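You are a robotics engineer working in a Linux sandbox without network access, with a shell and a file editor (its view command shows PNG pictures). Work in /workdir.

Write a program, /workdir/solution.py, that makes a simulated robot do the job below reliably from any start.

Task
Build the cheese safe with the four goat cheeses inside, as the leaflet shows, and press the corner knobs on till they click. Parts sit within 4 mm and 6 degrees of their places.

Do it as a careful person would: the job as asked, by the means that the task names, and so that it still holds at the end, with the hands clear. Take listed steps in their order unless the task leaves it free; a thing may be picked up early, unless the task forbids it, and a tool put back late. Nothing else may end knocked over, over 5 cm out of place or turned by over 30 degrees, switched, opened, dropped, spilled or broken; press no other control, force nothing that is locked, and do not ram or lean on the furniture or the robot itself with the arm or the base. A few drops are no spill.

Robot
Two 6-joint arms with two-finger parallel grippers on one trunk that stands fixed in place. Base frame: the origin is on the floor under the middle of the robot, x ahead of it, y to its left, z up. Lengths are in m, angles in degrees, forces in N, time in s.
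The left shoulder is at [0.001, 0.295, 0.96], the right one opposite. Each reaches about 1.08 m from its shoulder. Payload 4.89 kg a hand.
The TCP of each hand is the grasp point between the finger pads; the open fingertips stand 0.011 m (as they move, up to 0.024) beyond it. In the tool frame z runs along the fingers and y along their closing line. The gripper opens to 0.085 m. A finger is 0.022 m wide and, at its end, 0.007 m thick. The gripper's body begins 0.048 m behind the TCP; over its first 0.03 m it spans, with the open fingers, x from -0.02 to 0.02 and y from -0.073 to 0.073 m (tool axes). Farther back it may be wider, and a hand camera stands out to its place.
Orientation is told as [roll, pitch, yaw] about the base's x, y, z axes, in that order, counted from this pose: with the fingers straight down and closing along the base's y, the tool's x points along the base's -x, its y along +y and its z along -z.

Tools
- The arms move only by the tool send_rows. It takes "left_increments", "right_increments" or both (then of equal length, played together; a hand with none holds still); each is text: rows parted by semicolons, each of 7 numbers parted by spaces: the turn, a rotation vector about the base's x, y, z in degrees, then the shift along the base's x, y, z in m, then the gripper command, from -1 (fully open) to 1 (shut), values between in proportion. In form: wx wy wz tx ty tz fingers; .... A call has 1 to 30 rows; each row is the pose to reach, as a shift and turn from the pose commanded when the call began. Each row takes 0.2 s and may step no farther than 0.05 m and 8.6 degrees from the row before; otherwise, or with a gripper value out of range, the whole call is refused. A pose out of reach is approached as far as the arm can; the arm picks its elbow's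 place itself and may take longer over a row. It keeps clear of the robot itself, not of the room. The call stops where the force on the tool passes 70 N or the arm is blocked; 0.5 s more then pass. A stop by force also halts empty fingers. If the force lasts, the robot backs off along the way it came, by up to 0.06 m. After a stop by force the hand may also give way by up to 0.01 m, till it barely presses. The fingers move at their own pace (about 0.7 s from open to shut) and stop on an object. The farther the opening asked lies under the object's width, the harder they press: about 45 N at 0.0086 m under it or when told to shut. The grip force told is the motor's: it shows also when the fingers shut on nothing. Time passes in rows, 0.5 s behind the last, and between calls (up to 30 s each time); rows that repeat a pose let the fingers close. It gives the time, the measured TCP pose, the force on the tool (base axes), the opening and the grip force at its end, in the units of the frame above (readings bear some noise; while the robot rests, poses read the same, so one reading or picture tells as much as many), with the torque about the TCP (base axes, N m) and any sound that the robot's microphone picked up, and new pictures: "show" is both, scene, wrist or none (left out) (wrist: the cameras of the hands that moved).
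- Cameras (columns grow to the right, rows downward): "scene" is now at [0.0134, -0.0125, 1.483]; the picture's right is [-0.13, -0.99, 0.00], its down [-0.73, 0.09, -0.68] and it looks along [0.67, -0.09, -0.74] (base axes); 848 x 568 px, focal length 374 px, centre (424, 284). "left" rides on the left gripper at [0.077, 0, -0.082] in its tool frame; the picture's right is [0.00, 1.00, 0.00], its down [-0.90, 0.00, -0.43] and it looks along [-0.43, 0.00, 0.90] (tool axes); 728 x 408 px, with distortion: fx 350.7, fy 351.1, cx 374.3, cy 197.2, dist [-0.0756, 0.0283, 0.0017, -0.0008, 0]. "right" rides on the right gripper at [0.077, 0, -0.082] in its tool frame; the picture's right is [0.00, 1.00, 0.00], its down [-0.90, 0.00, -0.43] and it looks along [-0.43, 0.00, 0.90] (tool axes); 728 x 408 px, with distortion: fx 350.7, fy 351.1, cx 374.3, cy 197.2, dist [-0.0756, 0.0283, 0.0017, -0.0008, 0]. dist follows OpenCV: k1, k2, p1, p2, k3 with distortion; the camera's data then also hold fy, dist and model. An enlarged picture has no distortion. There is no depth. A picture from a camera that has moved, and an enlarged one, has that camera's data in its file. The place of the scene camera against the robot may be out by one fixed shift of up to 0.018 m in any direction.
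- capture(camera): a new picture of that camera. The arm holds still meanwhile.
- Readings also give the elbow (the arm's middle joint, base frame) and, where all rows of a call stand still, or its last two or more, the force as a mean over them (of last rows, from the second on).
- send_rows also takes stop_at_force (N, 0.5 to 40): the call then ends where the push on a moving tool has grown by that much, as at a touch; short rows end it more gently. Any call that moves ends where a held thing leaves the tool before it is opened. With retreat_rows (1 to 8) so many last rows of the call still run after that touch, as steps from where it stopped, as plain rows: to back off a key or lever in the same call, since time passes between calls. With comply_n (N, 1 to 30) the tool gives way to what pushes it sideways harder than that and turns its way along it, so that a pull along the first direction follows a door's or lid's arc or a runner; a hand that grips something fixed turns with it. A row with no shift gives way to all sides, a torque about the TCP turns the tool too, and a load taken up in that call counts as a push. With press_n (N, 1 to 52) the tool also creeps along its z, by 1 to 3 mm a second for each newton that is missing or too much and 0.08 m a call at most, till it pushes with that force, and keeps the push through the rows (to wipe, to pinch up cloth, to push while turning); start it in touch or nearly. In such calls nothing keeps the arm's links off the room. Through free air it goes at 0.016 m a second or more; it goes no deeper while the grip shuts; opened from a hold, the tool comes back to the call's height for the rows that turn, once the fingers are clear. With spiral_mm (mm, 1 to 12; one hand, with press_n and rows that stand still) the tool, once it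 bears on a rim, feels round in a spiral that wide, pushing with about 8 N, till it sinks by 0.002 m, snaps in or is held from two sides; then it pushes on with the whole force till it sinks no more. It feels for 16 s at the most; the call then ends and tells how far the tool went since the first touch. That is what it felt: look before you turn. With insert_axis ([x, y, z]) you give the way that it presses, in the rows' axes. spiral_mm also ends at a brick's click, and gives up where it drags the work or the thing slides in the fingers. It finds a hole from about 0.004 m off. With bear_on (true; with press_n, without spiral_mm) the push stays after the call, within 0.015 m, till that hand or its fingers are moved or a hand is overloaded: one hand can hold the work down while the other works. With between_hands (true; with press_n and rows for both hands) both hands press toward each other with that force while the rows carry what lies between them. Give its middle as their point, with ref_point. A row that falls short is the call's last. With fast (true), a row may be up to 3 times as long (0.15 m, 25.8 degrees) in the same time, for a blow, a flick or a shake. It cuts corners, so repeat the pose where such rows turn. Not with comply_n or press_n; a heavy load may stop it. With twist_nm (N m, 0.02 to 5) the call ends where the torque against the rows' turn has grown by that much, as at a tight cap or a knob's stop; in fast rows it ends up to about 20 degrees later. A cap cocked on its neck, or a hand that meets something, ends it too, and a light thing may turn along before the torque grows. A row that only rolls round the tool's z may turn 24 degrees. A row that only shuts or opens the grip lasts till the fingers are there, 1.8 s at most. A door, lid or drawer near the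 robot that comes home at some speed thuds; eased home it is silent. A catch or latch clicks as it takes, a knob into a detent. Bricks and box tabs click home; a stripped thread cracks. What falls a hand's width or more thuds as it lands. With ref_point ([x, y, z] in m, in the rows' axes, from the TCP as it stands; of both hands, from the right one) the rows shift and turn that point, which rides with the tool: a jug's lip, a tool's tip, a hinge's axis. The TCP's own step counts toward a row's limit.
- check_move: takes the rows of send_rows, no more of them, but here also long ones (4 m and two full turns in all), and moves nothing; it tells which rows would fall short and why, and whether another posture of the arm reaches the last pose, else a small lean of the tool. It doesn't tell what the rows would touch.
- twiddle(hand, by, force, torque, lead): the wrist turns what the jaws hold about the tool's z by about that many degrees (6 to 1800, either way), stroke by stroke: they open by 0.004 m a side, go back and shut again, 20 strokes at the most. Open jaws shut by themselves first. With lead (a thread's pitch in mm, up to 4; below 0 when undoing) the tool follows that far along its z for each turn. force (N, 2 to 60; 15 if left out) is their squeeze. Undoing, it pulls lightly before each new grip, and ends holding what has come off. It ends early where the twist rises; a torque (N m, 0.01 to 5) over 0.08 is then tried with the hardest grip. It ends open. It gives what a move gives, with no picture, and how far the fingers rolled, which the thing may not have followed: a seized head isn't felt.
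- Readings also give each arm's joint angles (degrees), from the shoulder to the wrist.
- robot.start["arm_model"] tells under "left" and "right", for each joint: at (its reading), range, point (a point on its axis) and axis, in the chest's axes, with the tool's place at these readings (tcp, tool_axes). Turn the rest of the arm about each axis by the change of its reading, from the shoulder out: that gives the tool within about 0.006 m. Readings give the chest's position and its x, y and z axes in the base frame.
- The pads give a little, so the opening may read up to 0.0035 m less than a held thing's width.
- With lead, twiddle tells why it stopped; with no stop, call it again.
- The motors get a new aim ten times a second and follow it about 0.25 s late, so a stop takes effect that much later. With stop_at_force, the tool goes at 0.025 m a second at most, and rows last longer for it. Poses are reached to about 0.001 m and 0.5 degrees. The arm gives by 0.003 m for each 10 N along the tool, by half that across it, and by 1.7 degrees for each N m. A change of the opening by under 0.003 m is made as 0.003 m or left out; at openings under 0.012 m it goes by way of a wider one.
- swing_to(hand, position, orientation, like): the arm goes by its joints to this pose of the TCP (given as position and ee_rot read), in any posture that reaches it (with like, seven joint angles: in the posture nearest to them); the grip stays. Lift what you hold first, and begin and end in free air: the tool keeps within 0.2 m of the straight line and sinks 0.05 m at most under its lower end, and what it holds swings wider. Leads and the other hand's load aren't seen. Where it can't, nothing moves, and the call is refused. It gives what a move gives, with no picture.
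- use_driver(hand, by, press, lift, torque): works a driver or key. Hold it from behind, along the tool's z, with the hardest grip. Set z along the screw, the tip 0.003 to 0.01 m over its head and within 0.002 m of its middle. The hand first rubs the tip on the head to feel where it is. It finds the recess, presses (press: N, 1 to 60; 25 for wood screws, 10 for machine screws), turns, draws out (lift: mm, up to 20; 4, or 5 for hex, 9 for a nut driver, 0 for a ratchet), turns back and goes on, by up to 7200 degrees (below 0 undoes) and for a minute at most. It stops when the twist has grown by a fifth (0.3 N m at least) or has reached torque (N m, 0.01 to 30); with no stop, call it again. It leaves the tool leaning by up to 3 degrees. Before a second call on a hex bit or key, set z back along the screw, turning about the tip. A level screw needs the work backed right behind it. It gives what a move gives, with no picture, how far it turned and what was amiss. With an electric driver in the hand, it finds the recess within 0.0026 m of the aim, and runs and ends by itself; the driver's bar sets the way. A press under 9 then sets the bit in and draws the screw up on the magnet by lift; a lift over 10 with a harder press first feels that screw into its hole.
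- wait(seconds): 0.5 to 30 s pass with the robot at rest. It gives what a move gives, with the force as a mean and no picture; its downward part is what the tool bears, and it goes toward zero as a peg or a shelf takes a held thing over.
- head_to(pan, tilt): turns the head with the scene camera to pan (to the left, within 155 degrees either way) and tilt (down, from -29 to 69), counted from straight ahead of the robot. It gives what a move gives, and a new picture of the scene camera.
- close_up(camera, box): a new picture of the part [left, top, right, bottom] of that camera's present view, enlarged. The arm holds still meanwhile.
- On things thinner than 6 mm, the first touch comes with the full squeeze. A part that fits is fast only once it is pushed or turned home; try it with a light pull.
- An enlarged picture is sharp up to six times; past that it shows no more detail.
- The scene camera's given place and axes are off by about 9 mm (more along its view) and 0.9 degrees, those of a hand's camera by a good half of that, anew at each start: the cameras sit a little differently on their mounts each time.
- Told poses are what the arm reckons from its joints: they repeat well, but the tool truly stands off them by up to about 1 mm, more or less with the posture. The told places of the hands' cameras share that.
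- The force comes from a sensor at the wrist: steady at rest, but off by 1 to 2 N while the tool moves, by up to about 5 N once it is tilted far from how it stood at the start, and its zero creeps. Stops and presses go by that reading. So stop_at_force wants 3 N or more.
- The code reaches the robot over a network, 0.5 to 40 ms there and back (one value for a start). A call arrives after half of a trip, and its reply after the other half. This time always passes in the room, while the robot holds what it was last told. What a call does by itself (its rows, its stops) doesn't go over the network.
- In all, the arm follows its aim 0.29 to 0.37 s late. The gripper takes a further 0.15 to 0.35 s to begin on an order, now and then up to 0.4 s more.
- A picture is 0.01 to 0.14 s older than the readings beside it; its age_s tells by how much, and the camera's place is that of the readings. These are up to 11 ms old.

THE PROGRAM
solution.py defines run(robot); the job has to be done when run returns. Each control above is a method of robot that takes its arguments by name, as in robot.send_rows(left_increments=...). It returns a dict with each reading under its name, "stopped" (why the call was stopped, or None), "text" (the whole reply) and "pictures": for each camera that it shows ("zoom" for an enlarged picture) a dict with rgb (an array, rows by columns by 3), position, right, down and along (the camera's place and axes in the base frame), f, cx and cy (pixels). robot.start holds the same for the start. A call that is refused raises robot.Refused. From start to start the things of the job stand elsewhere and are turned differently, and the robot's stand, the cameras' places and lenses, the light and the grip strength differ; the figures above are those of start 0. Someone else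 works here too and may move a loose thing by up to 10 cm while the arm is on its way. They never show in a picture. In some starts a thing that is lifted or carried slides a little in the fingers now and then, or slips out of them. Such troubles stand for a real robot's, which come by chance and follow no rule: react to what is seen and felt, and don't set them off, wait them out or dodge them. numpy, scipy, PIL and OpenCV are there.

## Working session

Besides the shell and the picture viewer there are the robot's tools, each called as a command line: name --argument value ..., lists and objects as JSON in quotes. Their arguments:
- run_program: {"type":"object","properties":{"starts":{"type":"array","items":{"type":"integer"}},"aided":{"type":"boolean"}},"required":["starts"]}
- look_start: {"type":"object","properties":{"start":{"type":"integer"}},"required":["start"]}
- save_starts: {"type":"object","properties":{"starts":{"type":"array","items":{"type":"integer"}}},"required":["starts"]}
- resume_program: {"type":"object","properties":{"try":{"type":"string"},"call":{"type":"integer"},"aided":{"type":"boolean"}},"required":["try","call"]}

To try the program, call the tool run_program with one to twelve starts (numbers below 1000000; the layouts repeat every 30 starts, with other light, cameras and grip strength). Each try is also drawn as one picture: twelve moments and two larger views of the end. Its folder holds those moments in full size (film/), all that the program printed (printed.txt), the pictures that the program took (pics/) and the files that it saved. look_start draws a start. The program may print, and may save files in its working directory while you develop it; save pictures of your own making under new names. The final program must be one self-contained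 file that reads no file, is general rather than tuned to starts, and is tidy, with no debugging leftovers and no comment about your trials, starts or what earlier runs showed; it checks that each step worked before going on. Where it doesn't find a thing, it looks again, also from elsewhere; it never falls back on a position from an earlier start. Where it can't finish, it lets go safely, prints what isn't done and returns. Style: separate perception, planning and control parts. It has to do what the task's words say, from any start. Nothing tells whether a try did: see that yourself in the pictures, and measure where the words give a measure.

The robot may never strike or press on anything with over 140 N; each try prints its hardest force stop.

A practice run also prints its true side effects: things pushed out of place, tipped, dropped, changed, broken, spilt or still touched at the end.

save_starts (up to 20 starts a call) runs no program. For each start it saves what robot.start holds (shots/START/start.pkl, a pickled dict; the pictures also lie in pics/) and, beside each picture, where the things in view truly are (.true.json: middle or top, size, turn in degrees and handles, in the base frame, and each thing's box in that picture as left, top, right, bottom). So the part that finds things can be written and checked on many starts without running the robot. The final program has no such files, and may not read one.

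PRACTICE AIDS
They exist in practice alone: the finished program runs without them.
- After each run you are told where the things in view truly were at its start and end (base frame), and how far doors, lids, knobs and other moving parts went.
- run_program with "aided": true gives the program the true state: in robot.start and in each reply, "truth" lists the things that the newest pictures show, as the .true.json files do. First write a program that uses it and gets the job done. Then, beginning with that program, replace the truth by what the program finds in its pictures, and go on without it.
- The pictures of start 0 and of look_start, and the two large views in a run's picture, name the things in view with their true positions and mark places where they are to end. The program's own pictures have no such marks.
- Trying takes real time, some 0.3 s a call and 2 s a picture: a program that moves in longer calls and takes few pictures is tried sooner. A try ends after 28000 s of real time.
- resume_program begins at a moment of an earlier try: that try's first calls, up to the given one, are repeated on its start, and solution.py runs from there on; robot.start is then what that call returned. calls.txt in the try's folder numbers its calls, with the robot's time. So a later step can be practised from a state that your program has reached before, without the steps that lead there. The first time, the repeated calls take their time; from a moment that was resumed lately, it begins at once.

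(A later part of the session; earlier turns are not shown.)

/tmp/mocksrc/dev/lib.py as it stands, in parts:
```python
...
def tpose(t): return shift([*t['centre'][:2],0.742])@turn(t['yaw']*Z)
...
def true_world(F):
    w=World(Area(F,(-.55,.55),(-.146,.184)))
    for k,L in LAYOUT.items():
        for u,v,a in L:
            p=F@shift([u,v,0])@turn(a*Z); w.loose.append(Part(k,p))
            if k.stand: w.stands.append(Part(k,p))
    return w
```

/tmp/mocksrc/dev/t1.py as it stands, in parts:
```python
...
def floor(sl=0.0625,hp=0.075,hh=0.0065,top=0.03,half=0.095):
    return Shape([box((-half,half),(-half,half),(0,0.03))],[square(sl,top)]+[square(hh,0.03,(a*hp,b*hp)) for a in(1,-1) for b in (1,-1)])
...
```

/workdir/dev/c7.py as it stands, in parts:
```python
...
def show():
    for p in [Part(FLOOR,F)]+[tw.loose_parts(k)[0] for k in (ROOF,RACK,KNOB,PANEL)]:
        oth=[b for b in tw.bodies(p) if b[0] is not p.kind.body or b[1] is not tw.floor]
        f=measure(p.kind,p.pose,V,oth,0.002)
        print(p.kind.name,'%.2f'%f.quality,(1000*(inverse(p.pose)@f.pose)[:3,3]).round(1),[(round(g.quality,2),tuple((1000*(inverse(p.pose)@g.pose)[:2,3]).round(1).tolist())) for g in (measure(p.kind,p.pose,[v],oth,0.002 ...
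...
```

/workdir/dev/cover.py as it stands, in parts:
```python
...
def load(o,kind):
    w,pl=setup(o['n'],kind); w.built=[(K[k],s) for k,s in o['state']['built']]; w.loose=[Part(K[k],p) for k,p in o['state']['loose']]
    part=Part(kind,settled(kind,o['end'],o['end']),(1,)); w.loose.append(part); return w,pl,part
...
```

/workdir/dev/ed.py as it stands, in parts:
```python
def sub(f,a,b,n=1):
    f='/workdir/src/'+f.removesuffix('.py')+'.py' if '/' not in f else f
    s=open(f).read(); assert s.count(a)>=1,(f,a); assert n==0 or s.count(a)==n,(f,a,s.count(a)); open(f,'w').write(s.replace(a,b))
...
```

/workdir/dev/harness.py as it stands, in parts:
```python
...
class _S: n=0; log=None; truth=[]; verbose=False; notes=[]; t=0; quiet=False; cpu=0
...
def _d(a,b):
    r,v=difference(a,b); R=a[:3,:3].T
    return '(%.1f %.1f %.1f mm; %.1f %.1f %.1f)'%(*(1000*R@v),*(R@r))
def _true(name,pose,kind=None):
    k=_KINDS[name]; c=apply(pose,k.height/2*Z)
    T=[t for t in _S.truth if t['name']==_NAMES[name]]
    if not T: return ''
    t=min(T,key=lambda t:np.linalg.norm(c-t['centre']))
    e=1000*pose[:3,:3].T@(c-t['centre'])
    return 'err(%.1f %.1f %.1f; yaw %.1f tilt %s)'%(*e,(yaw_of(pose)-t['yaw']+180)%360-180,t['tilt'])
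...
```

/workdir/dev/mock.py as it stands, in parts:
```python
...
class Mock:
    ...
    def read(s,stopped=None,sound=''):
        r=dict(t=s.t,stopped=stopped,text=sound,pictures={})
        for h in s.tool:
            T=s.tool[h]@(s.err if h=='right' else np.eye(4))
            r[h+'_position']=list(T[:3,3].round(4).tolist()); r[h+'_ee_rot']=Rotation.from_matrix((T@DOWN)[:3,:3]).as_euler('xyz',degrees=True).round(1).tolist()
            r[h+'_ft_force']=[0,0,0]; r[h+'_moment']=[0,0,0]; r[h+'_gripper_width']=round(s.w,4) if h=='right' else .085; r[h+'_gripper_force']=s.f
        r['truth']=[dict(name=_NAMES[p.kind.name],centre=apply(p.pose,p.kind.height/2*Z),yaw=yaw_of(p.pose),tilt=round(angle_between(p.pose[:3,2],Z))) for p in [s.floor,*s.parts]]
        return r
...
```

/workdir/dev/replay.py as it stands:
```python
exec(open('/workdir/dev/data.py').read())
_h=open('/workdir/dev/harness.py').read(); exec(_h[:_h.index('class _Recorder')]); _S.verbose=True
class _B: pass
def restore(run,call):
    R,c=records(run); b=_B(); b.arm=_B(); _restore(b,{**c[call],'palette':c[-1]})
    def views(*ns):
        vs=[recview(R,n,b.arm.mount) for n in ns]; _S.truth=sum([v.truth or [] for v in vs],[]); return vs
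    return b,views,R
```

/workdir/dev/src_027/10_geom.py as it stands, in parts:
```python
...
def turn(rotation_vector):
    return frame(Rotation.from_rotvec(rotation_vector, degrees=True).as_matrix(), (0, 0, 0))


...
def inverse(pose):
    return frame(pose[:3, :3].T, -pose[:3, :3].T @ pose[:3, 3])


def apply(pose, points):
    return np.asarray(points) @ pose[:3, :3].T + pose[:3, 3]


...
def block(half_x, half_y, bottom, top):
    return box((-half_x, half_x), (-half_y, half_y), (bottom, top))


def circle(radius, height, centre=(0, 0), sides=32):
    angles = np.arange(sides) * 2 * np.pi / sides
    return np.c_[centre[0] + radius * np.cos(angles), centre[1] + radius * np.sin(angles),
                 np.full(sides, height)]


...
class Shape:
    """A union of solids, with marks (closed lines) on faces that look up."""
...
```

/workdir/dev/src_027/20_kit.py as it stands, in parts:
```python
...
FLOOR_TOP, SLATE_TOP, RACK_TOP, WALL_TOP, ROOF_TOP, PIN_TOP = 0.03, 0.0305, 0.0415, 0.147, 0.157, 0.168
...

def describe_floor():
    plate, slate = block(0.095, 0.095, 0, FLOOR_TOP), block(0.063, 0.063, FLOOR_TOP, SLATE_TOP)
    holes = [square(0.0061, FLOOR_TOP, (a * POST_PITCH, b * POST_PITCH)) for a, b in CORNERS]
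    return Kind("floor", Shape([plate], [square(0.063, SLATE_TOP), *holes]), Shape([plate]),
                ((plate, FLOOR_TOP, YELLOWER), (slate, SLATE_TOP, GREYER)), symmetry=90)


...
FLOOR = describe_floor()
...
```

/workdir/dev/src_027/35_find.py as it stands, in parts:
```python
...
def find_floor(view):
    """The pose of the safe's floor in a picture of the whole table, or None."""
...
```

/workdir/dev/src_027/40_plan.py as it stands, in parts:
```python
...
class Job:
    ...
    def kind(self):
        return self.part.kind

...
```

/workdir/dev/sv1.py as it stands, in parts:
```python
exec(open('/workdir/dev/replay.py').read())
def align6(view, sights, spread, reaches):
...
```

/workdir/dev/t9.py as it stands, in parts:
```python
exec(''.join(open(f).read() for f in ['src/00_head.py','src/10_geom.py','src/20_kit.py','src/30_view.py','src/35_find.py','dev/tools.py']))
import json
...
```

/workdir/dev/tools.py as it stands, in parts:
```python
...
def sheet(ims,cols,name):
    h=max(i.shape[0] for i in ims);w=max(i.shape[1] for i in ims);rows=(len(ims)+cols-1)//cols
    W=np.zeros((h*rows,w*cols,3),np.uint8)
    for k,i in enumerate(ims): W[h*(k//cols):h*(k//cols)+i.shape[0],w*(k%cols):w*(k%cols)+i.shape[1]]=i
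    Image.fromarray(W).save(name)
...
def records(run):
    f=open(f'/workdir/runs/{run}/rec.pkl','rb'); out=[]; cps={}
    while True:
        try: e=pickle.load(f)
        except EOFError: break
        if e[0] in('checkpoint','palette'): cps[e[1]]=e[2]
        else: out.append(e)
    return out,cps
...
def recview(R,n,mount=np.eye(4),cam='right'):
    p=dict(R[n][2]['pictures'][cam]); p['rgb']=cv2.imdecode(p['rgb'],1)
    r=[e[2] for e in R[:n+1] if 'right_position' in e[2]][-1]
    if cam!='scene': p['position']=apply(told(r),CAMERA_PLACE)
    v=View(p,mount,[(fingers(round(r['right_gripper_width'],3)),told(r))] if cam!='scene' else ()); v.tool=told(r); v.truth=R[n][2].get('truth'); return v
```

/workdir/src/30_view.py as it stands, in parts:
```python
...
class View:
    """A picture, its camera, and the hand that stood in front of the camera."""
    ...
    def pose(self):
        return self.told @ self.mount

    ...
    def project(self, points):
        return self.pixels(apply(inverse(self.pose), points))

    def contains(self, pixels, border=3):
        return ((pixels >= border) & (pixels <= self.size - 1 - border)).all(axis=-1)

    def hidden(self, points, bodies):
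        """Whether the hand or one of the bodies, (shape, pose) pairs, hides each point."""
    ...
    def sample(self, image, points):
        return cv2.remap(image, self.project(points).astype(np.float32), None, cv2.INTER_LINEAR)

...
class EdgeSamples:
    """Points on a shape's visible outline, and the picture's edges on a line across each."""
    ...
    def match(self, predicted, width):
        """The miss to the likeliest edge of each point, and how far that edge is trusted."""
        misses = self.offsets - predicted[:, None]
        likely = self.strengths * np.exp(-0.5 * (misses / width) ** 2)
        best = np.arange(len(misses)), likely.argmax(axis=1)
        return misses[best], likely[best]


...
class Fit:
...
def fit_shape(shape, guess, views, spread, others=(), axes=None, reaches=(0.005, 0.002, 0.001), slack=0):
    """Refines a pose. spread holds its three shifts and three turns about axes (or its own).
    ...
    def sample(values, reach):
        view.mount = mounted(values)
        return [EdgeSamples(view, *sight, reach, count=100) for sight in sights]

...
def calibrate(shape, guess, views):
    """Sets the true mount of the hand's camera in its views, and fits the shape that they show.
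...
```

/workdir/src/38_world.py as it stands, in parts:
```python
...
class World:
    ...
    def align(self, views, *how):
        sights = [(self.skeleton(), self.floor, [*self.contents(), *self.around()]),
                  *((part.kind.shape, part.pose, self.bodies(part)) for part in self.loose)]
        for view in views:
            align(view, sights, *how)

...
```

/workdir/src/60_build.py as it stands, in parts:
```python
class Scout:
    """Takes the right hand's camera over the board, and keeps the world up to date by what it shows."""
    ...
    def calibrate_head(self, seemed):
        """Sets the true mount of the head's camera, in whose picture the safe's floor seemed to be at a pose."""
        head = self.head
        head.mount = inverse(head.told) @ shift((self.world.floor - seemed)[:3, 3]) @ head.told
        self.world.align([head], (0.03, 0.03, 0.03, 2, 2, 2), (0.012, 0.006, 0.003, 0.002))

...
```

View /tmp/a.png

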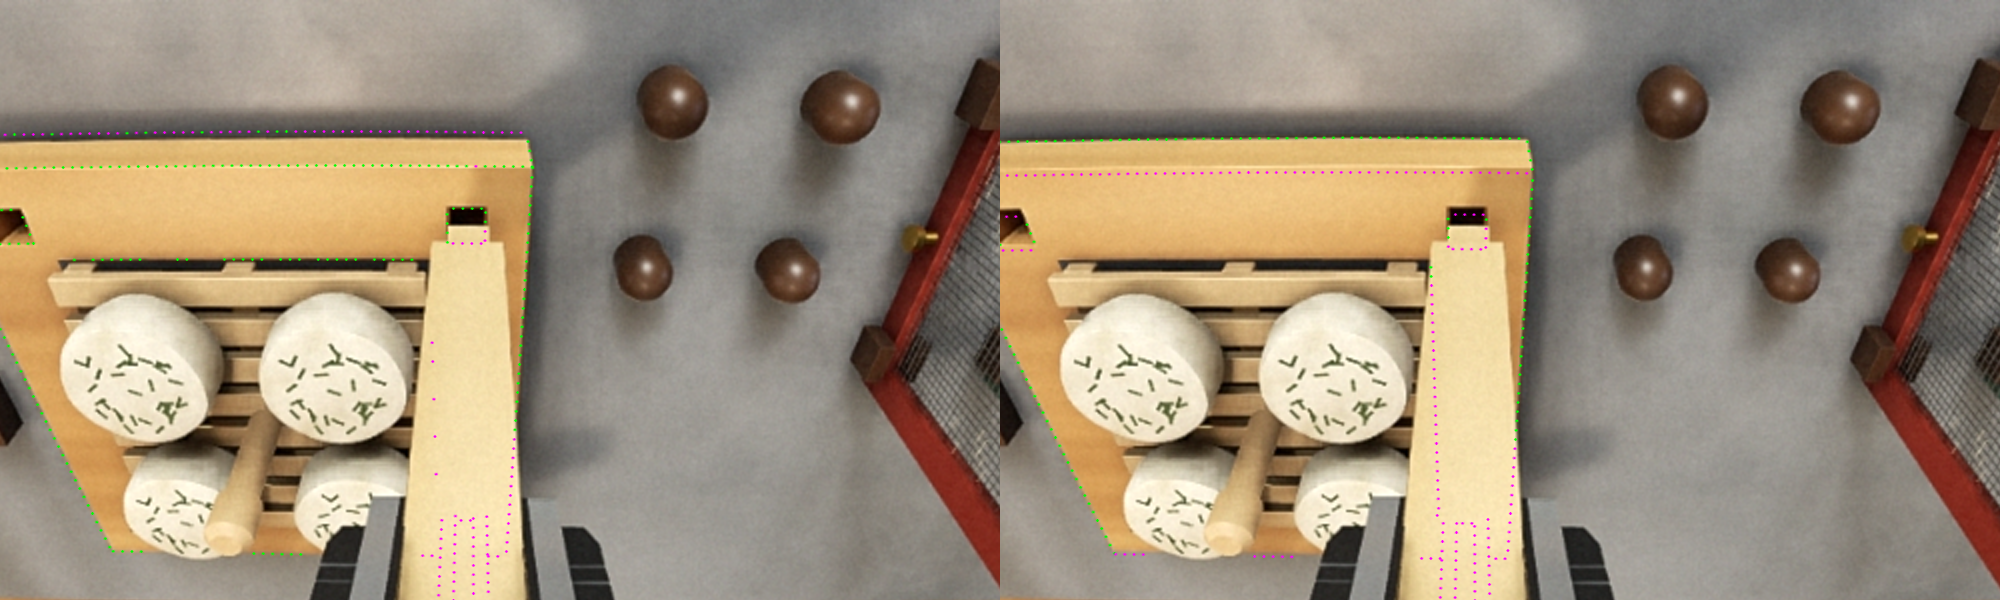

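```bash
cd /workdir && cat > /tmp/d.py <<'EOF'
exec(open('/workdir/dev/replay.py').read())
top=Shape([block(0.095,0.095,0.0299,FLOOR_TOP)],FLOOR.shape.marks)
ims=[]; out=[]
for run in ('030_start407','030_start427','030_start402','030_start415'):
    R,c=records(run); k=min(k for k in c if k>0); b,views,R=restore(run,k); w=b.world
    caps=[i for i,e in enumerate(R) if e[0]=='capture' and e[1]['camera']=='right'][:22]
    for n in caps:
        v,=views(n); f=fit_shape(top,w.floor,[v],(.002,.002,.0007,.25,.25,.5),reaches=(.003,.002,.001))
        if f.length<600 or f.quality<.6: continue
        eye=apply(inverse(f.pose),v.pose[:3,3])
        for side in range(4):
            T=f.pose@turn(90*side*Z); e=apply(inverse(T),v.pose[:3,3])
            ang=np.degrees(np.arctan2(-e[1]-.095,e[2]))
            if ang<8: continue
            xs=np.arange(-.085,.085,.001); zs=np.arange(-.01,.036,.00025)
            P=apply(T,np.dstack([*np.meshgrid(xs,[-.095]*len(zs)),np.repeat(zs[:,None],len(xs),1)]))
            ok=v.contains(v.project(P)).all(0)&~v.hidden(P[0],[])&~v.hidden(P[-1],[])
            if ok.sum()<80: continue
            im=v.sample(v.rgb,P)[:,ok]; prof=np.median(im,axis=1); g=np.linalg.norm(np.gradient(ndimage.gaussian_filter1d(prof,2,axis=0),axis=0),axis=1)
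            m=zs<.018; z0=zs[m][g[m].argmax()]; out.append((ang,z0*1000)); 
            if ang>20 and len(ims)<8: ims.append(cv2.resize(v.sample(v.rgb,P)[::-1].clip(0,255).astype(np.uint8),(680,184)))
out=np.array(sorted(out)); print(out.round(1).tolist()); sheet(ims,2,'/tmp/a.png')
EOF
python /tmp/d.py
```

```text
[[12.3, 6.8], [13.4, 6.5], [13.9, 7.5], [14.0, 7.3], [14.7, 7.8], [14.9, 6.8], [15.5, 7.0], [17.3, 7.3], [17.5, 6.5], [17.6, 7.0], [18.7, 6.5], [21.0, 7.3], [23.5, 6.5], [23.9, 6.5], [25.4, 6.5], [26.7, 6.5], [27.4, 7.0], [29.7, 5.5], [40.8, 6.5], [43.0, 6.5], [43.2, 6.5], [44.2, 6.5]]
```

View /tmp/a.png

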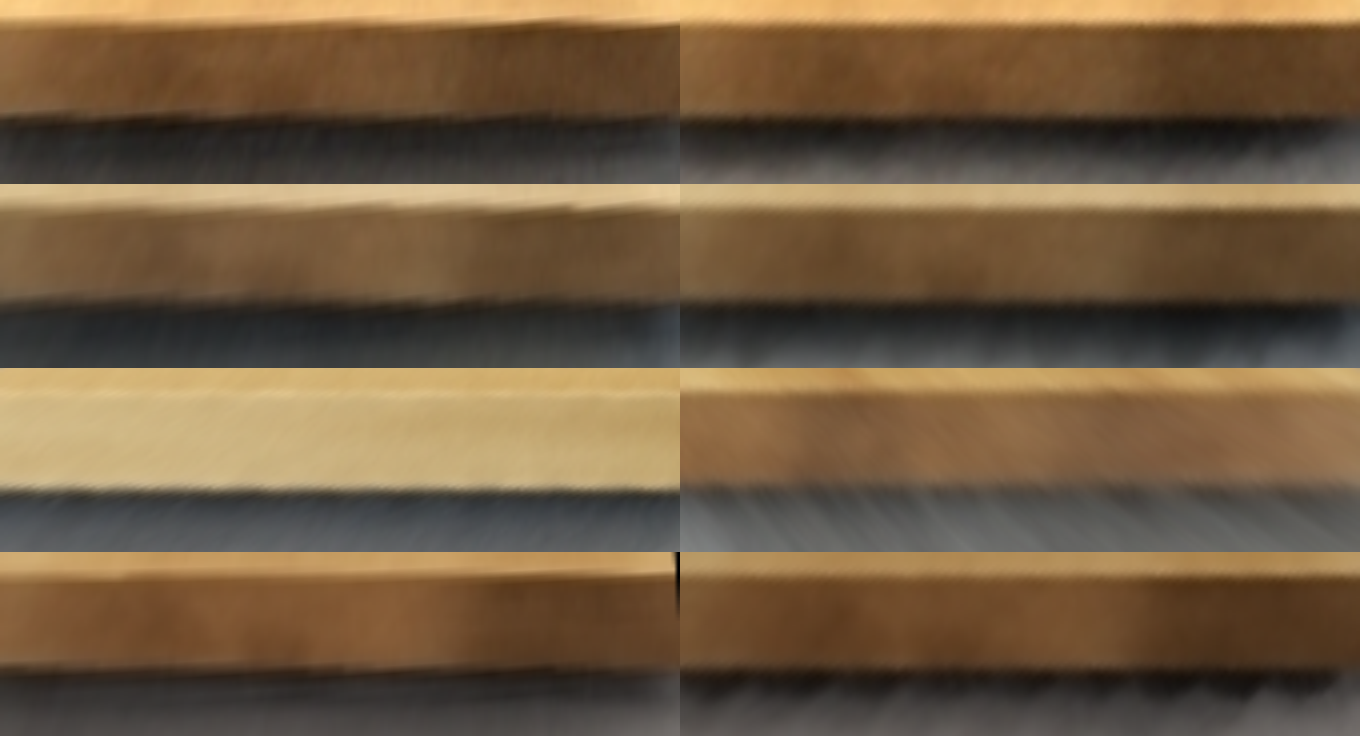

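```bash
cd /workdir && cat > /tmp/e.py <<'EOF'
exec(open('/workdir/dev/ed.py').read())
sub('20_kit.py','''def describe_floor():
    plate, slate = block(0.095, 0.095, 0, FLOOR_TOP), block''','''def describe_floor():
    """The plate stands on feet that don't show."""
    plate, slate = block(0.095, 0.095, 0.006, FLOOR_TOP), block''')
sub('20_kit.py','''*holes]), Shape([plate]),
                ((plate, FLOOR_TOP''','''*holes]),
                Shape([block(0.095, 0.095, 0, FLOOR_TOP)]),
                ((plate, FLOOR_TOP''')
EOF
python /tmp/e.py; cat > /tmp/d.py <<'EOF'
exec(open('/workdir/dev/replay.py').read())
ims=[]
for run,idx in (('030_start402',0),('030_start415',-1)):
    R,c=records(run); n=[i for i,e in enumerate(R) if e[0]=='close_up'][idx]; k=max(k for k in c if 0<k<n)
    b,views,R=restore(run,k); w=b.world
    p=dict(R[n][2]['pictures']['zoom']); p['rgb']=cv2.imdecode(p['rgb'],1); z=View(p,b.head.mount); w.align([z],(.003,)*3+(.25,)*3,(.003,.002,.001))
    bodies=[(FLOOR.shape,w.floor),*((k.shape,w.floor@k.slots[s]) for k,s in w.built),*((p.kind.shape,p.pose) for p in w.loose)]
    im=None
    im=cv2.resize(z.rgb.astype(np.uint8),None,fx=2,fy=2,interpolation=cv2.INTER_CUBIC)
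    for i,(sh,T) in enumerate(bodies):
        e=EdgeSamples(z,sh,T,bodies[:i]+bodies[i+1:],0.001,count=600)
        if not len(e.points): continue
        m,t=e.match(np.zeros(len(e.points)),1)
        for o,mm,tt in zip(e.origins,m,t): cv2.circle(im,tuple(np.round(((o+0.5)*2-0.5)*16).astype(int)),12,(0,255,0) if tt>.12 and abs(mm)<1 else (255,0,255),-1,cv2.LINE_AA,4)
    ims.append(im[330:1136])
sheet(ims,1,'/tmp/a.png')
EOF
python /tmp/d.py
```

```text
(no output)
```

View /tmp/a.png

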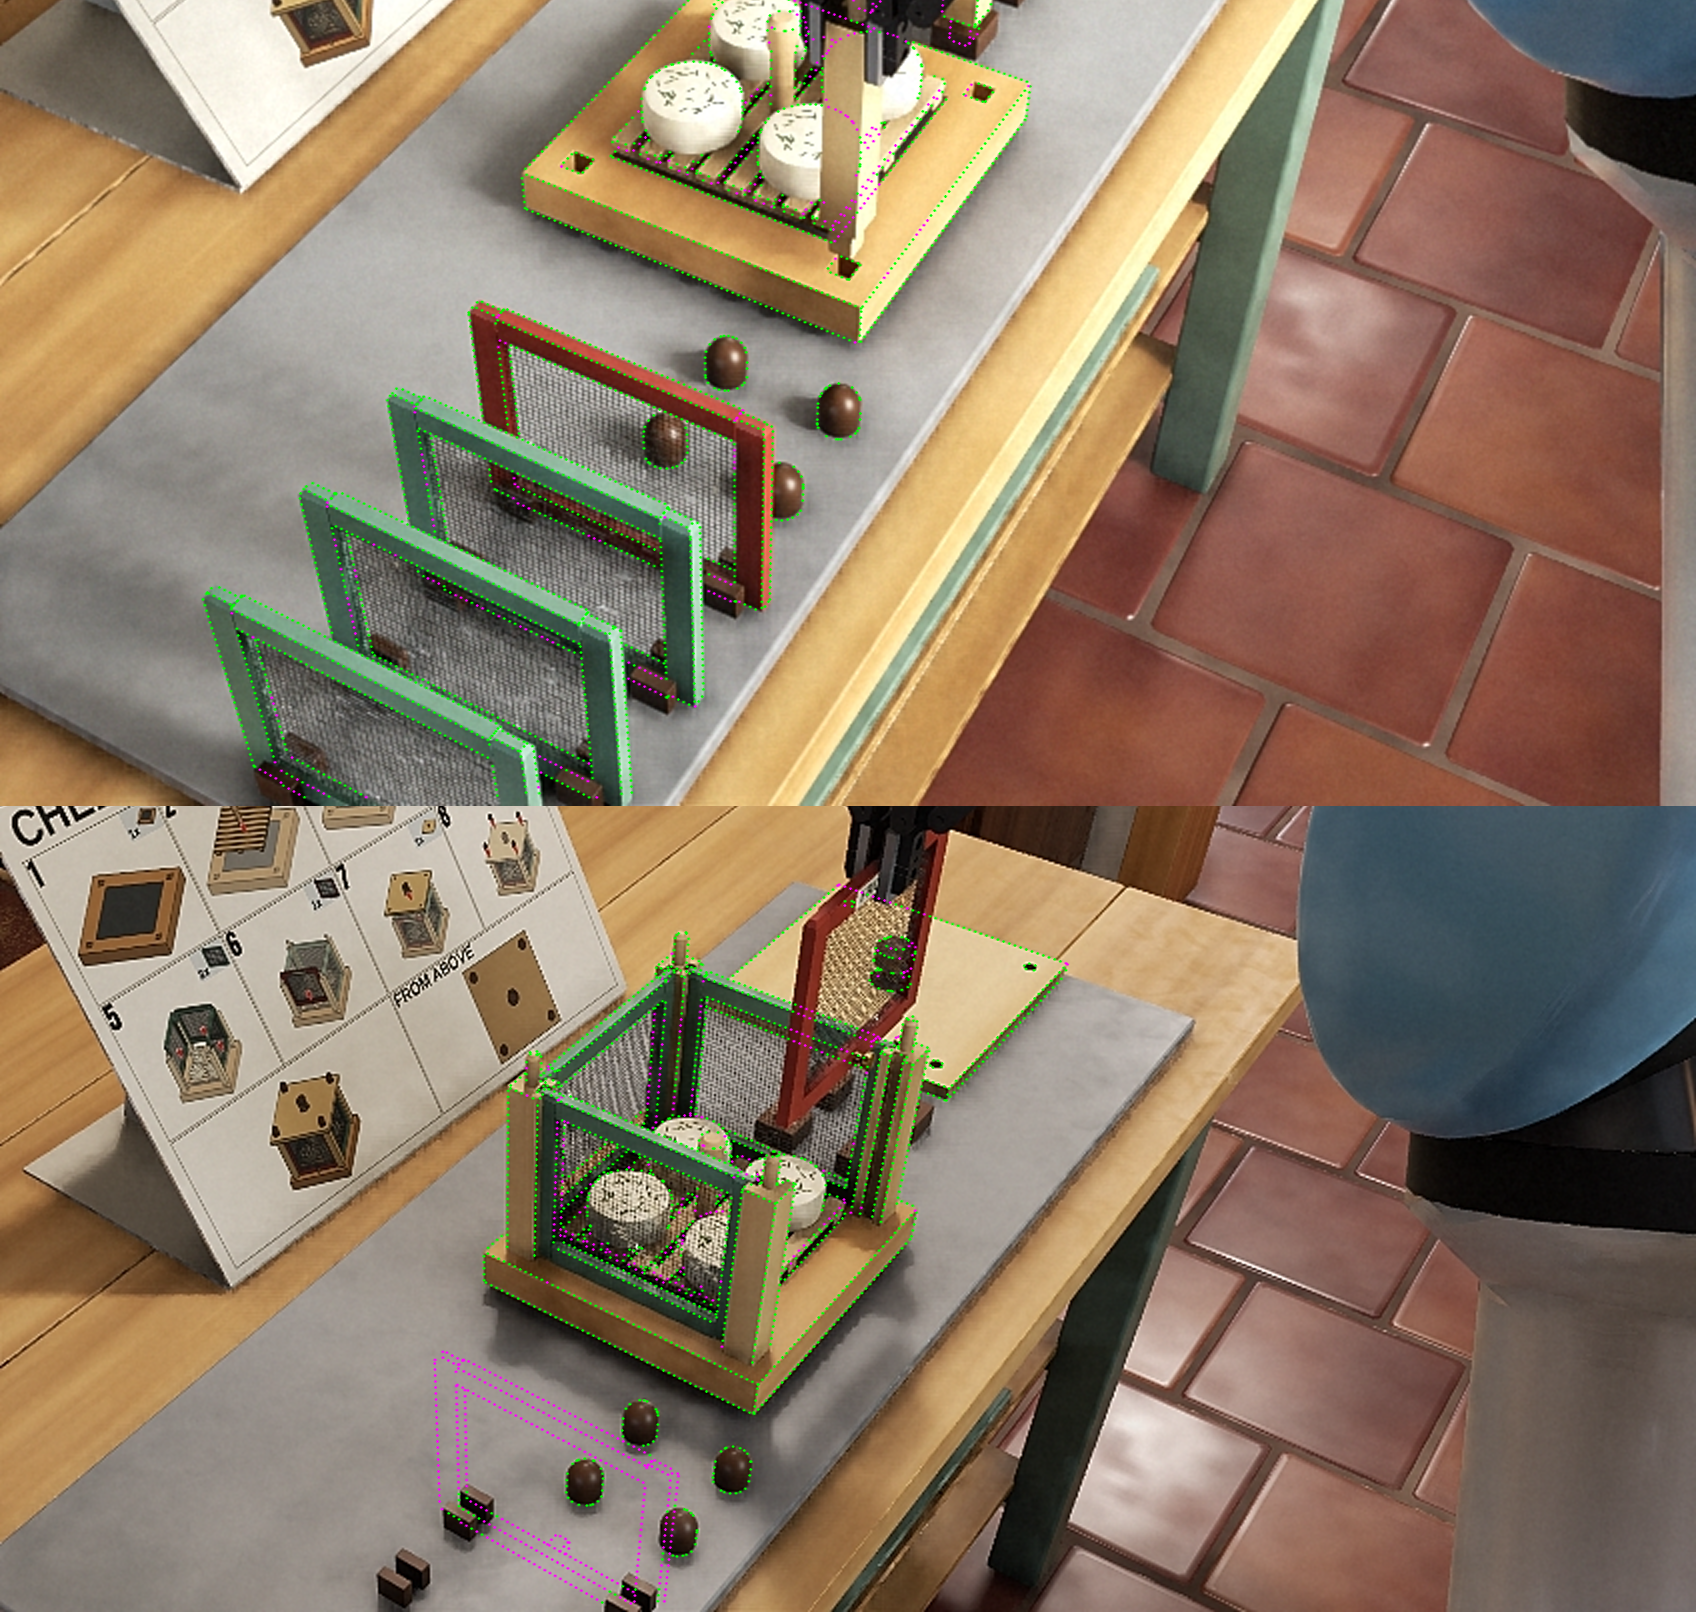

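```bash
cd /workdir && cat > /tmp/d1.py <<'EOF'
exec(open('/workdir/dev/replay.py').read()); _S.verbose=False
out=[]
for n in range(30):
    st=pickle.load(open(f'shots/{n}/start.pkl','rb')); t=[t for t in json.load(open(f'shots/{n}/pics/000_scene.true.json'))['things'] if 'floor' in t['name']][0]
    f=find_floor(View(st['pictures']['scene']))
    out.append(None if f is None else round(1000*np.linalg.norm(f[:3,3]-tpose(t)[:3,3])))
print('head find',out)
EOF
cat > /tmp/d2.py <<'EOF'
exec(open('/workdir/dev/replay.py').read()); _S.verbose=False
for run in sorted(os.path.basename(p) for p in glob.glob('runs/030_*')+glob.glob('runs/029_*')):
    R,c=records(run); idx=[i for i,e in enumerate(R) if e[0]=='capture' and e[1]['camera']=='right'][:7]
    vs=[recview(R,i) for i in idx]; _S.truth=sum([v.truth or [] for v in vs],[])
    fl=next(f for f in map(find_floor,vs) if f is not None); fit=calibrate(FLOOR.shape,fl,vs); old=c[min(k for k in c if k>0)]
    print(run,'q %.2f'%fit.quality,_true('floor',fit.pose),'old',_true('floor',old['floor']),'mount change',_d(old['mount'],vs[0].mount))
EOF
export OMP_NUM_THREADS=1 OPENBLAS_NUM_THREADS=1; (python /tmp/d1.py > /tmp/o1 2>&1 & python /tmp/d2.py > /tmp/o2 2>&1; wait); cat /tmp/o1 /tmp/o2
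```

```text
head find [36, 25, 21, 21, 42, 32, 12, 12, 6, 20, 19, 29, 20, 18, 19, 10, 24, 24, 22, 26, 31, 38, 34, 38, 11, 6, 30, 22, 31, 15]
029_start338 q 0.95 err(-0.7 -0.0 0.2; yaw 90.1 tilt 0) old err(0.0 -0.7 0.1; yaw 0.0 tilt 0) mount change (-0.0 0.0 0.0 mm; 0.0 0.0 -0.0)
029_start401 q 0.99 err(-1.5 -1.1 0.1; yaw 90.0 tilt 0) old err(1.2 -1.6 -0.0; yaw -0.1 tilt 0) mount change (-0.1 0.0 0.0 mm; -0.0 0.0 -0.0)
029_start411 q 0.93 err(-0.1 1.0 0.1; yaw 89.6 tilt 0) old err(-1.0 -0.1 -0.0; yaw -0.4 tilt 0) mount change (-0.0 0.0 -0.0 mm; -0.0 0.0 -0.0)
029_start413 q 0.97 err(-0.3 0.2 0.4; yaw 90.2 tilt 0) old err(-0.2 -0.4 0.3; yaw 0.2 tilt 0) mount change (-0.1 0.0 0.0 mm; -0.0 0.0 -0.0)
029_start427 q 0.97 err(0.6 -0.3 0.5; yaw 89.8 tilt 0) old err(0.3 0.6 0.4; yaw -0.3 tilt 0) mount change (-0.0 -0.0 0.0 mm; -0.0 0.0 -0.0)
030_start402 q 0.98 err(-0.3 0.1 0.0; yaw 90.3 tilt 0) old err(-0.1 -0.4 -0.1; yaw 0.3 tilt 0) mount change (-0.1 0.0 0.0 mm; -0.0 0.0 -0.0)
030_start407 q 0.97 err(0.3 0.8 0.2; yaw 89.6 tilt 0) old err(-0.8 0.3 0.1; yaw -0.4 tilt 0) mount change (-0.1 0.0 -0.0 mm; -0.0 0.0 -0.0)
030_start410 q 0.97 err(0.4 0.6 -0.0; yaw 89.6 tilt 0) old err(-0.6 0.4 -0.1; yaw -0.4 tilt 0) mount change (-0.1 -0.0 -0.0 mm; -0.0 0.0 -0.0)
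030_start415 q 0.97 err(-0.2 0.8 -0.2; yaw 90.0 tilt 0) old err(-0.8 -0.2 -0.3; yaw 0.0 tilt 0) mount change (-0.1 0.0 0.0 mm; -0.0 0.0 -0.0)
030_start427 q 0.98 err(0.7 -0.6 0.5; yaw 89.8 tilt 0) old err(0.6 0.7 0.4; yaw -0.2 tilt 0) mount change (-0.0 -0.0 0.0 mm; -0.0 0.0 -0.0)
030_start429 q 0.98 err(0.5 -0.2 -0.2; yaw 90.4 tilt 0) old err(0.3 0.5 -0.3; yaw 0.4 tilt 0) mount change (-0.1 0.1 -0.0 mm; 0.0 0.0 -0.0)
```

```bash
cd /workdir && cat > /tmp/d1.py <<'EOF'
exec(open('/workdir/dev/replay.py').read()); _S.verbose=False
for n in eval(sys.argv[1]):
    st=pickle.load(open(f'shots/{n}/start.pkl','rb')); th=json.load(open(f'shots/{n}/pics/000_scene.true.json'))['things']; t=[t for t in th if 'floor' in t['name']][0]
    head=View(st['pictures']['scene']); f=find_floor(head); w=true_world(tpose(t))
    s=Scout.__new__(Scout); s.head=head; s.world=w; s.calibrate_head(f)
    q=[fit_shape(p.kind.shape,p.pose,[head],(1e-5,)*3+(0,0,0),w.bodies(p),reaches=(.002,)) for p in [*w.loose]]
    print(n,_d(np.eye(4),head.mount),'q %.2f'%(sum(x.matched.sum() for x in q)/sum(x.length for x in q)))
EOF
export OMP_NUM_THREADS=1 OPENBLAS_NUM_THREADS=1; (python /tmp/d1.py "range(15)" > /tmp/o1 2>&1 & python /tmp/d1.py "range(15,30)" > /tmp/o2 2>&1; wait); cat /tmp/o1 /tmp/o2
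```

```text
0 (-20.9 10.2 11.1 mm; -0.7 0.1 0.5) q 0.91
1 (-2.1 5.3 -0.7 mm; -1.0 -0.1 -0.5) q 0.92
2 (0.9 12.1 19.7 mm; -0.1 -0.0 -0.3) q 0.92
3 (0.5 2.6 23.5 mm; 0.5 -0.2 -0.4) q 0.90
4 (4.6 16.6 4.9 mm; -0.6 1.2 -0.1) q 0.92
5 (-2.4 7.7 28.2 mm; -0.4 -0.3 -1.0) q 0.87
6 (-11.1 7.9 -4.2 mm; 0.0 0.3 0.2) q 0.92
7 (0.7 8.8 -0.8 mm; -0.1 0.3 -0.5) q 0.89
8 (0.2 4.3 4.3 mm; 0.1 0.3 -0.1) q 0.91
9 (-1.2 11.2 8.7 mm; 0.3 0.9 0.6) q 0.88
10 (-6.8 9.4 14.4 mm; 0.1 -0.3 -0.6) q 0.93
11 (-9.6 2.5 6.9 mm; -1.2 0.2 -0.3) q 0.91
12 (-16.6 -3.3 -6.3 mm; -0.5 -0.2 0.7) q 0.90
13 (-2.4 5.5 10.7 mm; -0.2 -0.4 0.1) q 0.92
14 (-2.7 7.8 -4.6 mm; -0.6 -0.0 0.5) q 0.90
15 (-3.2 5.8 1.7 mm; 0.6 -0.1 -0.5) q 0.90
16 (-5.2 17.2 -6.0 mm; -0.3 0.7 -0.6) q 0.89
17 (3.9 -1.7 18.0 mm; 0.1 -1.0 -1.2) q 0.89
18 (3.3 6.7 8.2 mm; 0.8 1.0 -0.4) q 0.91
19 (0.8 1.1 16.3 mm; -0.7 -0.2 0.4) q 0.93
20 (4.0 6.6 8.5 mm; -1.0 0.0 -0.2) q 0.92
21 (2.8 7.4 24.9 mm; 0.0 -1.6 0.3) q 0.92
22 (-0.7 6.9 18.6 mm; -0.5 1.0 -0.4) q 0.92
23 (12.5 7.8 25.6 mm; -0.2 0.3 0.2) q 0.90
24 (-6.4 9.5 -5.9 mm; 0.5 -0.1 0.8) q 0.91
25 (-3.1 3.7 -0.1 mm; 0.5 0.2 0.3) q 0.90
26 (-13.6 -4.6 14.5 mm; 0.9 -0.3 -0.2) q 0.92
27 (-14.8 5.1 -12.2 mm; 0.3 0.7 1.0) q 0.90
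28 (-6.2 2.2 3.0 mm; 0.7 -0.9 -1.7) q 0.88
29 (-4.6 4.2 15.0 mm; -0.1 0.3 0.8) q 0.93
```

```bash
cd /workdir && cp -r src dev/src_030 && cat src/42_rescue.py
```

```text
def gaps_to(shape, pose, tools, opening):
    """How near the hand comes to a body in each of the tool's poses."""
    body, skin = Obstacles([(shape, pose)]), hand(opening).skin
    return np.concatenate([body.gaps(apply_each(some, skin), 0.02).min(axis=-1)
                           for some in np.array_split(tools, len(tools) // 1000 + 1)])


@functools.lru_cache(maxsize=None)
def catches(kind):
    """The grips for a fallen part, their slants, their approaches, and how unsafe each is."""
    catch, tip, options = kind.catch, fingertip(kind.hold.width), []
    slants = [(about(tip * Z, skew * X) @ shift(offset * Y), abs(skew) + 8000 * abs(offset))
              for skew in catch.skews for offset in catch.offsets]
    for place, lean, depth in itertools.product(catch.places, catch.leans, catch.depths):
        grip = backed_off(place @ leaning(0, lean), tip - depth)
        lever = np.linalg.norm(place[:3, 3] - kind.shape.centre)
        unsafety = 6000 * (catch.depths[0] - depth) + 300 * lever + (0 if kind.stand else 2 * max(abs(lean) - 60, 0))
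        options += [(grip, slant, approach(kind, grip, slant), unsafety + risk) for slant, risk in slants]
    columns = [np.array(column) for column in zip(*options)]
    fitting = gaps_to(kind.body, np.eye(4), columns[2], catch.opening).min(axis=1) > 0
    return [column[fitting] for column in columns]


TAKING_WAY = 0.085  # the straight way on which the other hand comes and goes


def wide_opening(kind):
    return kind.hold.width + 0.035


@functools.lru_cache(maxsize=None)
def side_grips(kind):
    """The grips, level or from a little above, with which the other hand leaves the top of a part free."""
    tools = np.array([backed_off(place @ leaning(0, lean), fingertip(kind.hold.width) - kind.catch.depths[0])
                      for place in kind.catch.places for lean in kind.catch.leans])
    usual, leans = grips(kind)
    room = [gaps_to(hand(kind.hold.opening), grip, tools, kind.hold.width) for grip in usual[:, leans == 0][:, 0]]
    camera_below = tools[:, 2, 0] < 0
    return tools[camera_below & (np.abs(lean_of(tools) - 75) < 16) & (np.median(room, axis=0) > 0.012)]


@functools.lru_cache(maxsize=None)
def attitudes():
    """The tool spun and leant in all ways, up to nearly level."""
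    leans = [0 * X, *(lean * axis for lean in (20, 40, 60, 80) for axis in circle(1, 0, sides=12))]
    return np.array([turn(lean) @ leaning(spin, 0) for lean in leans for spin in range(0, 360, 20)])


NEIGHBOURS = np.array(list(itertools.product((-1, 0, 1), repeat=3)))


def flood(start, tolls):
    """For each cell of a grid, the length of the shortest way from the start, with the tolls on it."""
    lengths = np.full(tolls.shape, 1e9)
    lengths[start] = 0
    strides = np.linalg.norm(NEIGHBOURS, axis=1).reshape(3, 3, 3)
    for _ in range(max(tolls.shape)):
        lengths = np.minimum(lengths, ndimage.grey_erosion(lengths, structure=-strides) + tolls)
    return lengths


def downhill(lengths, cell):
    """The indices of the cells on the way from this one back to the start of the flood."""
    cells = [cell]
    while lengths[tuple(cells[-1])] > 0:
        around = (cells[-1] + NEIGHBOURS).clip(0, np.subtract(lengths.shape, 1))
        around = around[lengths[tuple(around.T)] < lengths[tuple(cells[-1])]]
        cells.append(around[np.argmin(lengths[tuple(around.T)] + np.linalg.norm(around - cells[-1], axis=1))])
    return tuple(np.transpose(cells))


class Rescue(Planner):
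    """Plans how a fallen part gets upright again.

    A squat part is put down on the board the right way up. A tall one is given to the other hand, which holds it
    upright to be taken anew. A panel that lies flat is first dragged out over the edge of the board.
    """

    DRAG_OPENING = 0.06

    def __init__(self, kinematics, helper_kinematics, world):
        super().__init__(kinematics, world)
        self.helper = Planner(helper_kinematics, world)

    def catch(self, part, pose):
        """The best job that takes a part as it lies at the pose and lets it be set upright, or None."""
        kind, world = part.kind, self.world
        tools, slants, ways, unsafety = catches(kind)
        looks, entries, closings = np.moveaxis(pose @ ways, 1, 0)
        costs = unsafety + 0.5 * lean_of(closings) + self.strain([closings, looks, raised(closings, 0.08)], 61)
        costs += self.distrust(closings)
        ground, bodies = Obstacles([world.ground]), Obstacles([world.leaflet, *world.bodies(part), *world.helper])
        skin = hand(kind.catch.opening).skin
        for stage, points in ((closings, skin), (closings, hand(kind.hold.width).skin), (entries, skin)):
            self.add_crowding(costs, stage, points, ground, 0.002, least=0.0003)
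        for stage, wanted in ((closings, 0.008), (entries, 0.008), (looks, 0.014)):
            self.add_crowding(costs, stage, skin, bodies, wanted, least=0.001)
        possible = costs < self.IMPOSSIBLE
        between = bodies.gaps(apply_each(closings[possible], jaws(kind.catch.opening)), 0.001)
        costs[possible] += 400 * (between.min(axis=-1) < 0)
        note("catches", kind.name, int(np.sum(costs < self.IMPOSSIBLE)), costs.min())
        for index in np.argsort(costs)[:min(np.sum(costs < self.IMPOSSIBLE), 30)]:
            job = Job(part, tools[index], slant=slants[index])
            if (self.meeting(job) if kind.stand else self.rest(job)) is not None:
                note("catch", job, costs[index], closings[index])
                return job
        return None

    def removal(self, part):
        """A job that takes a knob like a ball, to put it down in the open as it lies; or None."""
        upright = shift(part.middle) @ inverse(KNOB.catch.places[0])
        job = self.catch(part, upright) if part.kind is KNOB else None
        return job and replace(job, grip=inverse(part.pose) @ upright @ job.grip, seat=inverse(upright) @ part.pose)

    def rest(self, job):
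        """The pose in which the part in hand is best put down, or None."""
        if not job.part.views:
            return job.part.pose
        return self.easiest(job, *(self.free_stands(job) if job.kind.stand else self.clear_places(job)))

    def any_rest(self, job):
        """A pose on a bare spot in which the part hangs under the upright hand, or None."""
        return self.easiest(job, *self.clear_places(replace(job, seat=DOWN @ inverse(job.grip))))

    def easiest(self, job, poses, costs):
        """Of these poses with their costs, that in which the part in hand is best let go; or None."""
        kind, world = job.kind, self.world
        if not len(poses):
            return None
        tools = poses @ job.grip
        costs += self.strain([tools, backed_off(tools, stand_off(kind)), raised(tools, 0.03)], 61)
        costs += 0.2 * lean_of(tools) + 0.05 * np.abs(self.kinematics.solve(tools)[1])
        costs[np.argsort(costs)[400:]] = self.IMPOSSIBLE
        bodies = Obstacles([world.leaflet, *world.bodies(job.part)])
        for stage in (tools, backed_off(tools, stand_off(kind))):
            self.add_crowding(costs, stage, hand(job.opening).skin, bodies, 0.02, least=0.005)
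        return poses[costs.argmin()] if costs.min() < self.IMPOSSIBLE else None

    def free_stands(self, job):
        """The poses of the part in hand in the empty stands of its kind, and their costs."""
        kind, world = job.kind, self.world
        stands = [stand for stand in world.stands if stand.kind is kind and not any(
            world.stands_in(other, stand) for other in world.loose if other is not job.part)]
        poses = [stand.pose @ turn(angle * Z) for stand in stands for angle in range(0, 360, kind.lookalike)]
        return np.array(poses), np.zeros(len(poses))

    def clear_places(self, job):
        """Poses on bare spots of the board from which the part in hand comes to rest if let go, and their costs."""
        kind, board, bodies = job.kind, self.world.board, Obstacles(self.world.bodies(job.part))
        spots = replace(board, pitch=0.03).grid().reshape(-1, 3)
        inside = -box(board.xs, board.ys, (-1, 1)).gap(apply(inverse(board.pose), spots))
        room = np.minimum(bodies.gaps(spots + 0.005 * Z, 0.2), inside) - kind.half_width
        costs = 100 * np.linalg.norm(spots - job.part.middle, axis=1) - 1500 * np.minimum(room, 0.06)
        best = [index for index in np.argsort(costs)[:16] if room[index] > 0.005]
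        options, lying = [], frame(job.seat[:3, :3], (0, 0, 0))
        for tilt in (0, 10, -10, 20, -20, 30, -30):
            pose = turn(tilt * (lying @ job.grip)[:3, 1]) @ lying
            part_low = apply(pose, kind.body.corners)[:, 2].min()
            hand_low = apply(pose @ job.grip, hand(kind.hold.width).corners)[:, 2].min()
            fall = max(part_low - hand_low, 0)
            pose = shift((fall - part_low) * Z - kind.body.middle(pose) * (X + Y)) @ pose
            options += [(shift(spots[index]) @ turn(spin * Z) @ pose, costs[index] + 3 * abs(tilt) + 4000 * fall)
                        for index in best for spin in range(0, 360, 20) if fall < 0.008]
        options = [option for option in options if bodies.gaps(apply(option[0], kind.body.corners), 0.01).min() > 0.004]
        return np.array([pose for pose, _ in options]), np.array([cost for _, cost in options])

    def meeting_place(self):
        """A point high over that end of the board which is on the other arm's side."""
        board = self.world.board
        return apply(board.pose, (board.xs[0] + 0.14, np.mean(board.ys), 0.29))

    def meeting(self, job):
        """The part's pose and the other hand's grip for handing over the part in hand, or None."""
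        kind, takes = job.kind, side_grips(job.kind)
        giving = [(kind.hold.width, job.grip, backed_off(takes, length), wide_opening(kind))
                  for length in (0, 0.03, 0.06)]
        leaving = [(job.opening, backed_off(job.grip, length), takes, kind.hold.width) for length in (0, 0.03)]
        room = np.min([gaps_to(hand(opening), *stage) for opening, *stage in giving + leaving], axis=0)
        takes, room = takes[room > 0.006], room[room > 0.006]
        if not len(takes):
            return None
        poses = attitudes() @ inverse(job.grip)
        poses[:, :3, 3] = self.meeting_place() - poses[:, :3, :3] @ kind.shape.centre
        givers, takers = poses @ job.grip, poses[:, None] @ takes
        costs = self.ease(self, givers)[:, None] + self.ease(self.helper, takers) + 3000 * (0.02 - room)
        costs += self.helper.distrust(takers)
        costs += 0.3 * np.abs(lean_of(takers) - 70) + (0.3 * lean_of(givers) + 0.1 * tilt_of(poses))[:, None]
        obstacles = self.obstacles(job.part)
        for flat in np.argsort(costs, axis=None)[:min(np.sum(costs < self.IMPOSSIBLE), 60)]:
            i, j = np.unravel_index(flat, costs.shape)
            arm = self.obstacles(job.part, self.kinematics.bodies(givers[i], kind.hold.width)[1:])
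            coming = np.array([takers[i, j], backed_off(takers[i, j], TAKING_WAY)])
            if (self.helper.clearance(coming, hand(wide_opening(kind)).skin, arm).min() > 0.015
                    and self.clearance(givers[i:i + 1], job.skin(), obstacles).min() > 0.015):
                note("meeting", costs[i, j], room[j], lean_of(givers[i]), lean_of(takers[i, j]), takes[j][:3, 3])
                return poses[i], takes[j]
        return None

    @staticmethod
    def ease(planner, tools):
        """How bad each pose is for an arm that is to move about there."""
        spins = planner.kinematics.solve(tools)[1]
        return planner.strain([tools, backed_off(tools, TAKING_WAY)], 101) + 0.1 * np.abs(spins)

    def showing(self, job, here, first_arm):
        """The other hand's route to where it holds its part about upright at the meeting place, or None."""
        upright = [shift(self.meeting_place() - job.kind.shape.centre) @ turn(yaw * Z) @ job.grip
                   for yaw in range(0, 360, 15)]
        tools = np.array([tool @ turn(roll * Z) for tool in upright for roll in (0, 14, -14)])
        costs = self.ease(self.helper, tools) + 5 * tilt_of(tools @ inverse(job.grip))
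        costs += [angle_between(tool[:3, 2], here[:3, 2]) for tool in tools]
        costs += [sum(150 * (turn_between(tool, earlier) < 25) for earlier in job.shown) for tool in tools]
        self.helper.add_crowding(costs, tools, job.skin(), self.obstacles(job.part), 0.025, least=0.01)
        best = tools[np.argsort(costs)[:min(np.sum(costs < self.IMPOSSIBLE), 10)]]
        return next(filter(None, (self.helper.carry_route(job, here, tool, first_arm) for tool in best)), None)

    def drag(self, part):
        """The tool's poses that drag a flat panel to where it can be caught, and its pose there; or None."""
        kind, board = part.kind, self.world.board
        if not kind.gauze or abs(part.pose[2, 1]) < 0.99 or not 0 < part.middle[2] - board.pose[2, 3] < 0.012:
            return None
        bodies = Obstacles([self.world.leaflet, *self.world.bodies(part)])
        middle = apply(inverse(board.pose), part.middle)
        xs, ys = (np.arange(round(100 * (low - at)), round(100 * (high - at))) / 100
                  for (low, high), at in zip((board.xs, board.ys), middle))
        angles = np.arange(-90, 91, 7.5)
        moves = np.tile([about(part.middle, angle * Z) for angle in angles], (len(xs), len(ys), 1, 1, 1))
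        moves[..., :3, 3] += xs[:, None, None, None] * board.pose[:3, 0] + ys[:, None, None] * board.pose[:3, 1]
        rim = kind.body.skin[(kind.body.skin[:, 1] > 0.003) & (kind.gauze.gap(kind.body.skin * (X + Z)) > 0.005)]
        gaps = bodies.gaps(apply_each(moves @ part.pose, rim), 0.01).min(axis=-1)
        corners = apply_each(inverse(board.pose) @ moves @ part.pose, kind.body.corners)
        overhangs = box(board.xs, board.ys, (-1, 1)).gap(corners).max(axis=-1)
        start = tuple(np.abs(values).argmin() for values in (xs, ys, angles))
        tolls = 1e5 * (0.01 - gaps) ** 2 + self.IMPOSSIBLE * (gaps < min(gaps[start] - 0.002, 0.001))
        lengths = flood(start, tolls + 1000 * np.maximum(overhangs - 0.03, 0))
        askew = (angles + yaw_of(inverse(board.pose) @ part.pose) + 45) % 90 - 45
        goals = np.argwhere((np.abs(overhangs - 0.027) < 0.005) & (np.abs(askew) <= 3.75) & (lengths < self.IMPOSSIBLE))
        on_top = backed_off(shift(part.middle + 0.002 * Z) @ attitudes()[:18], fingertip(self.DRAG_OPENING))
        for goal in sorted(map(tuple, goals), key=lambda goal: lengths[goal])[:60:2]:
            tools = moves[downhill(lengths, goal)][::-1, None] @ on_top
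            room = self.clearance(tools, hand(self.DRAG_OPENING).skin, bodies).min(axis=0)
            if room.max() > 0.005 and self.catch(part, moves[goal] @ part.pose):
                best = np.argmax(room - 1e-5 * np.abs(self.kinematics.solve(tools[0])[1]))
                return tools[:, best], moves[goal] @ part.pose
        return None
```

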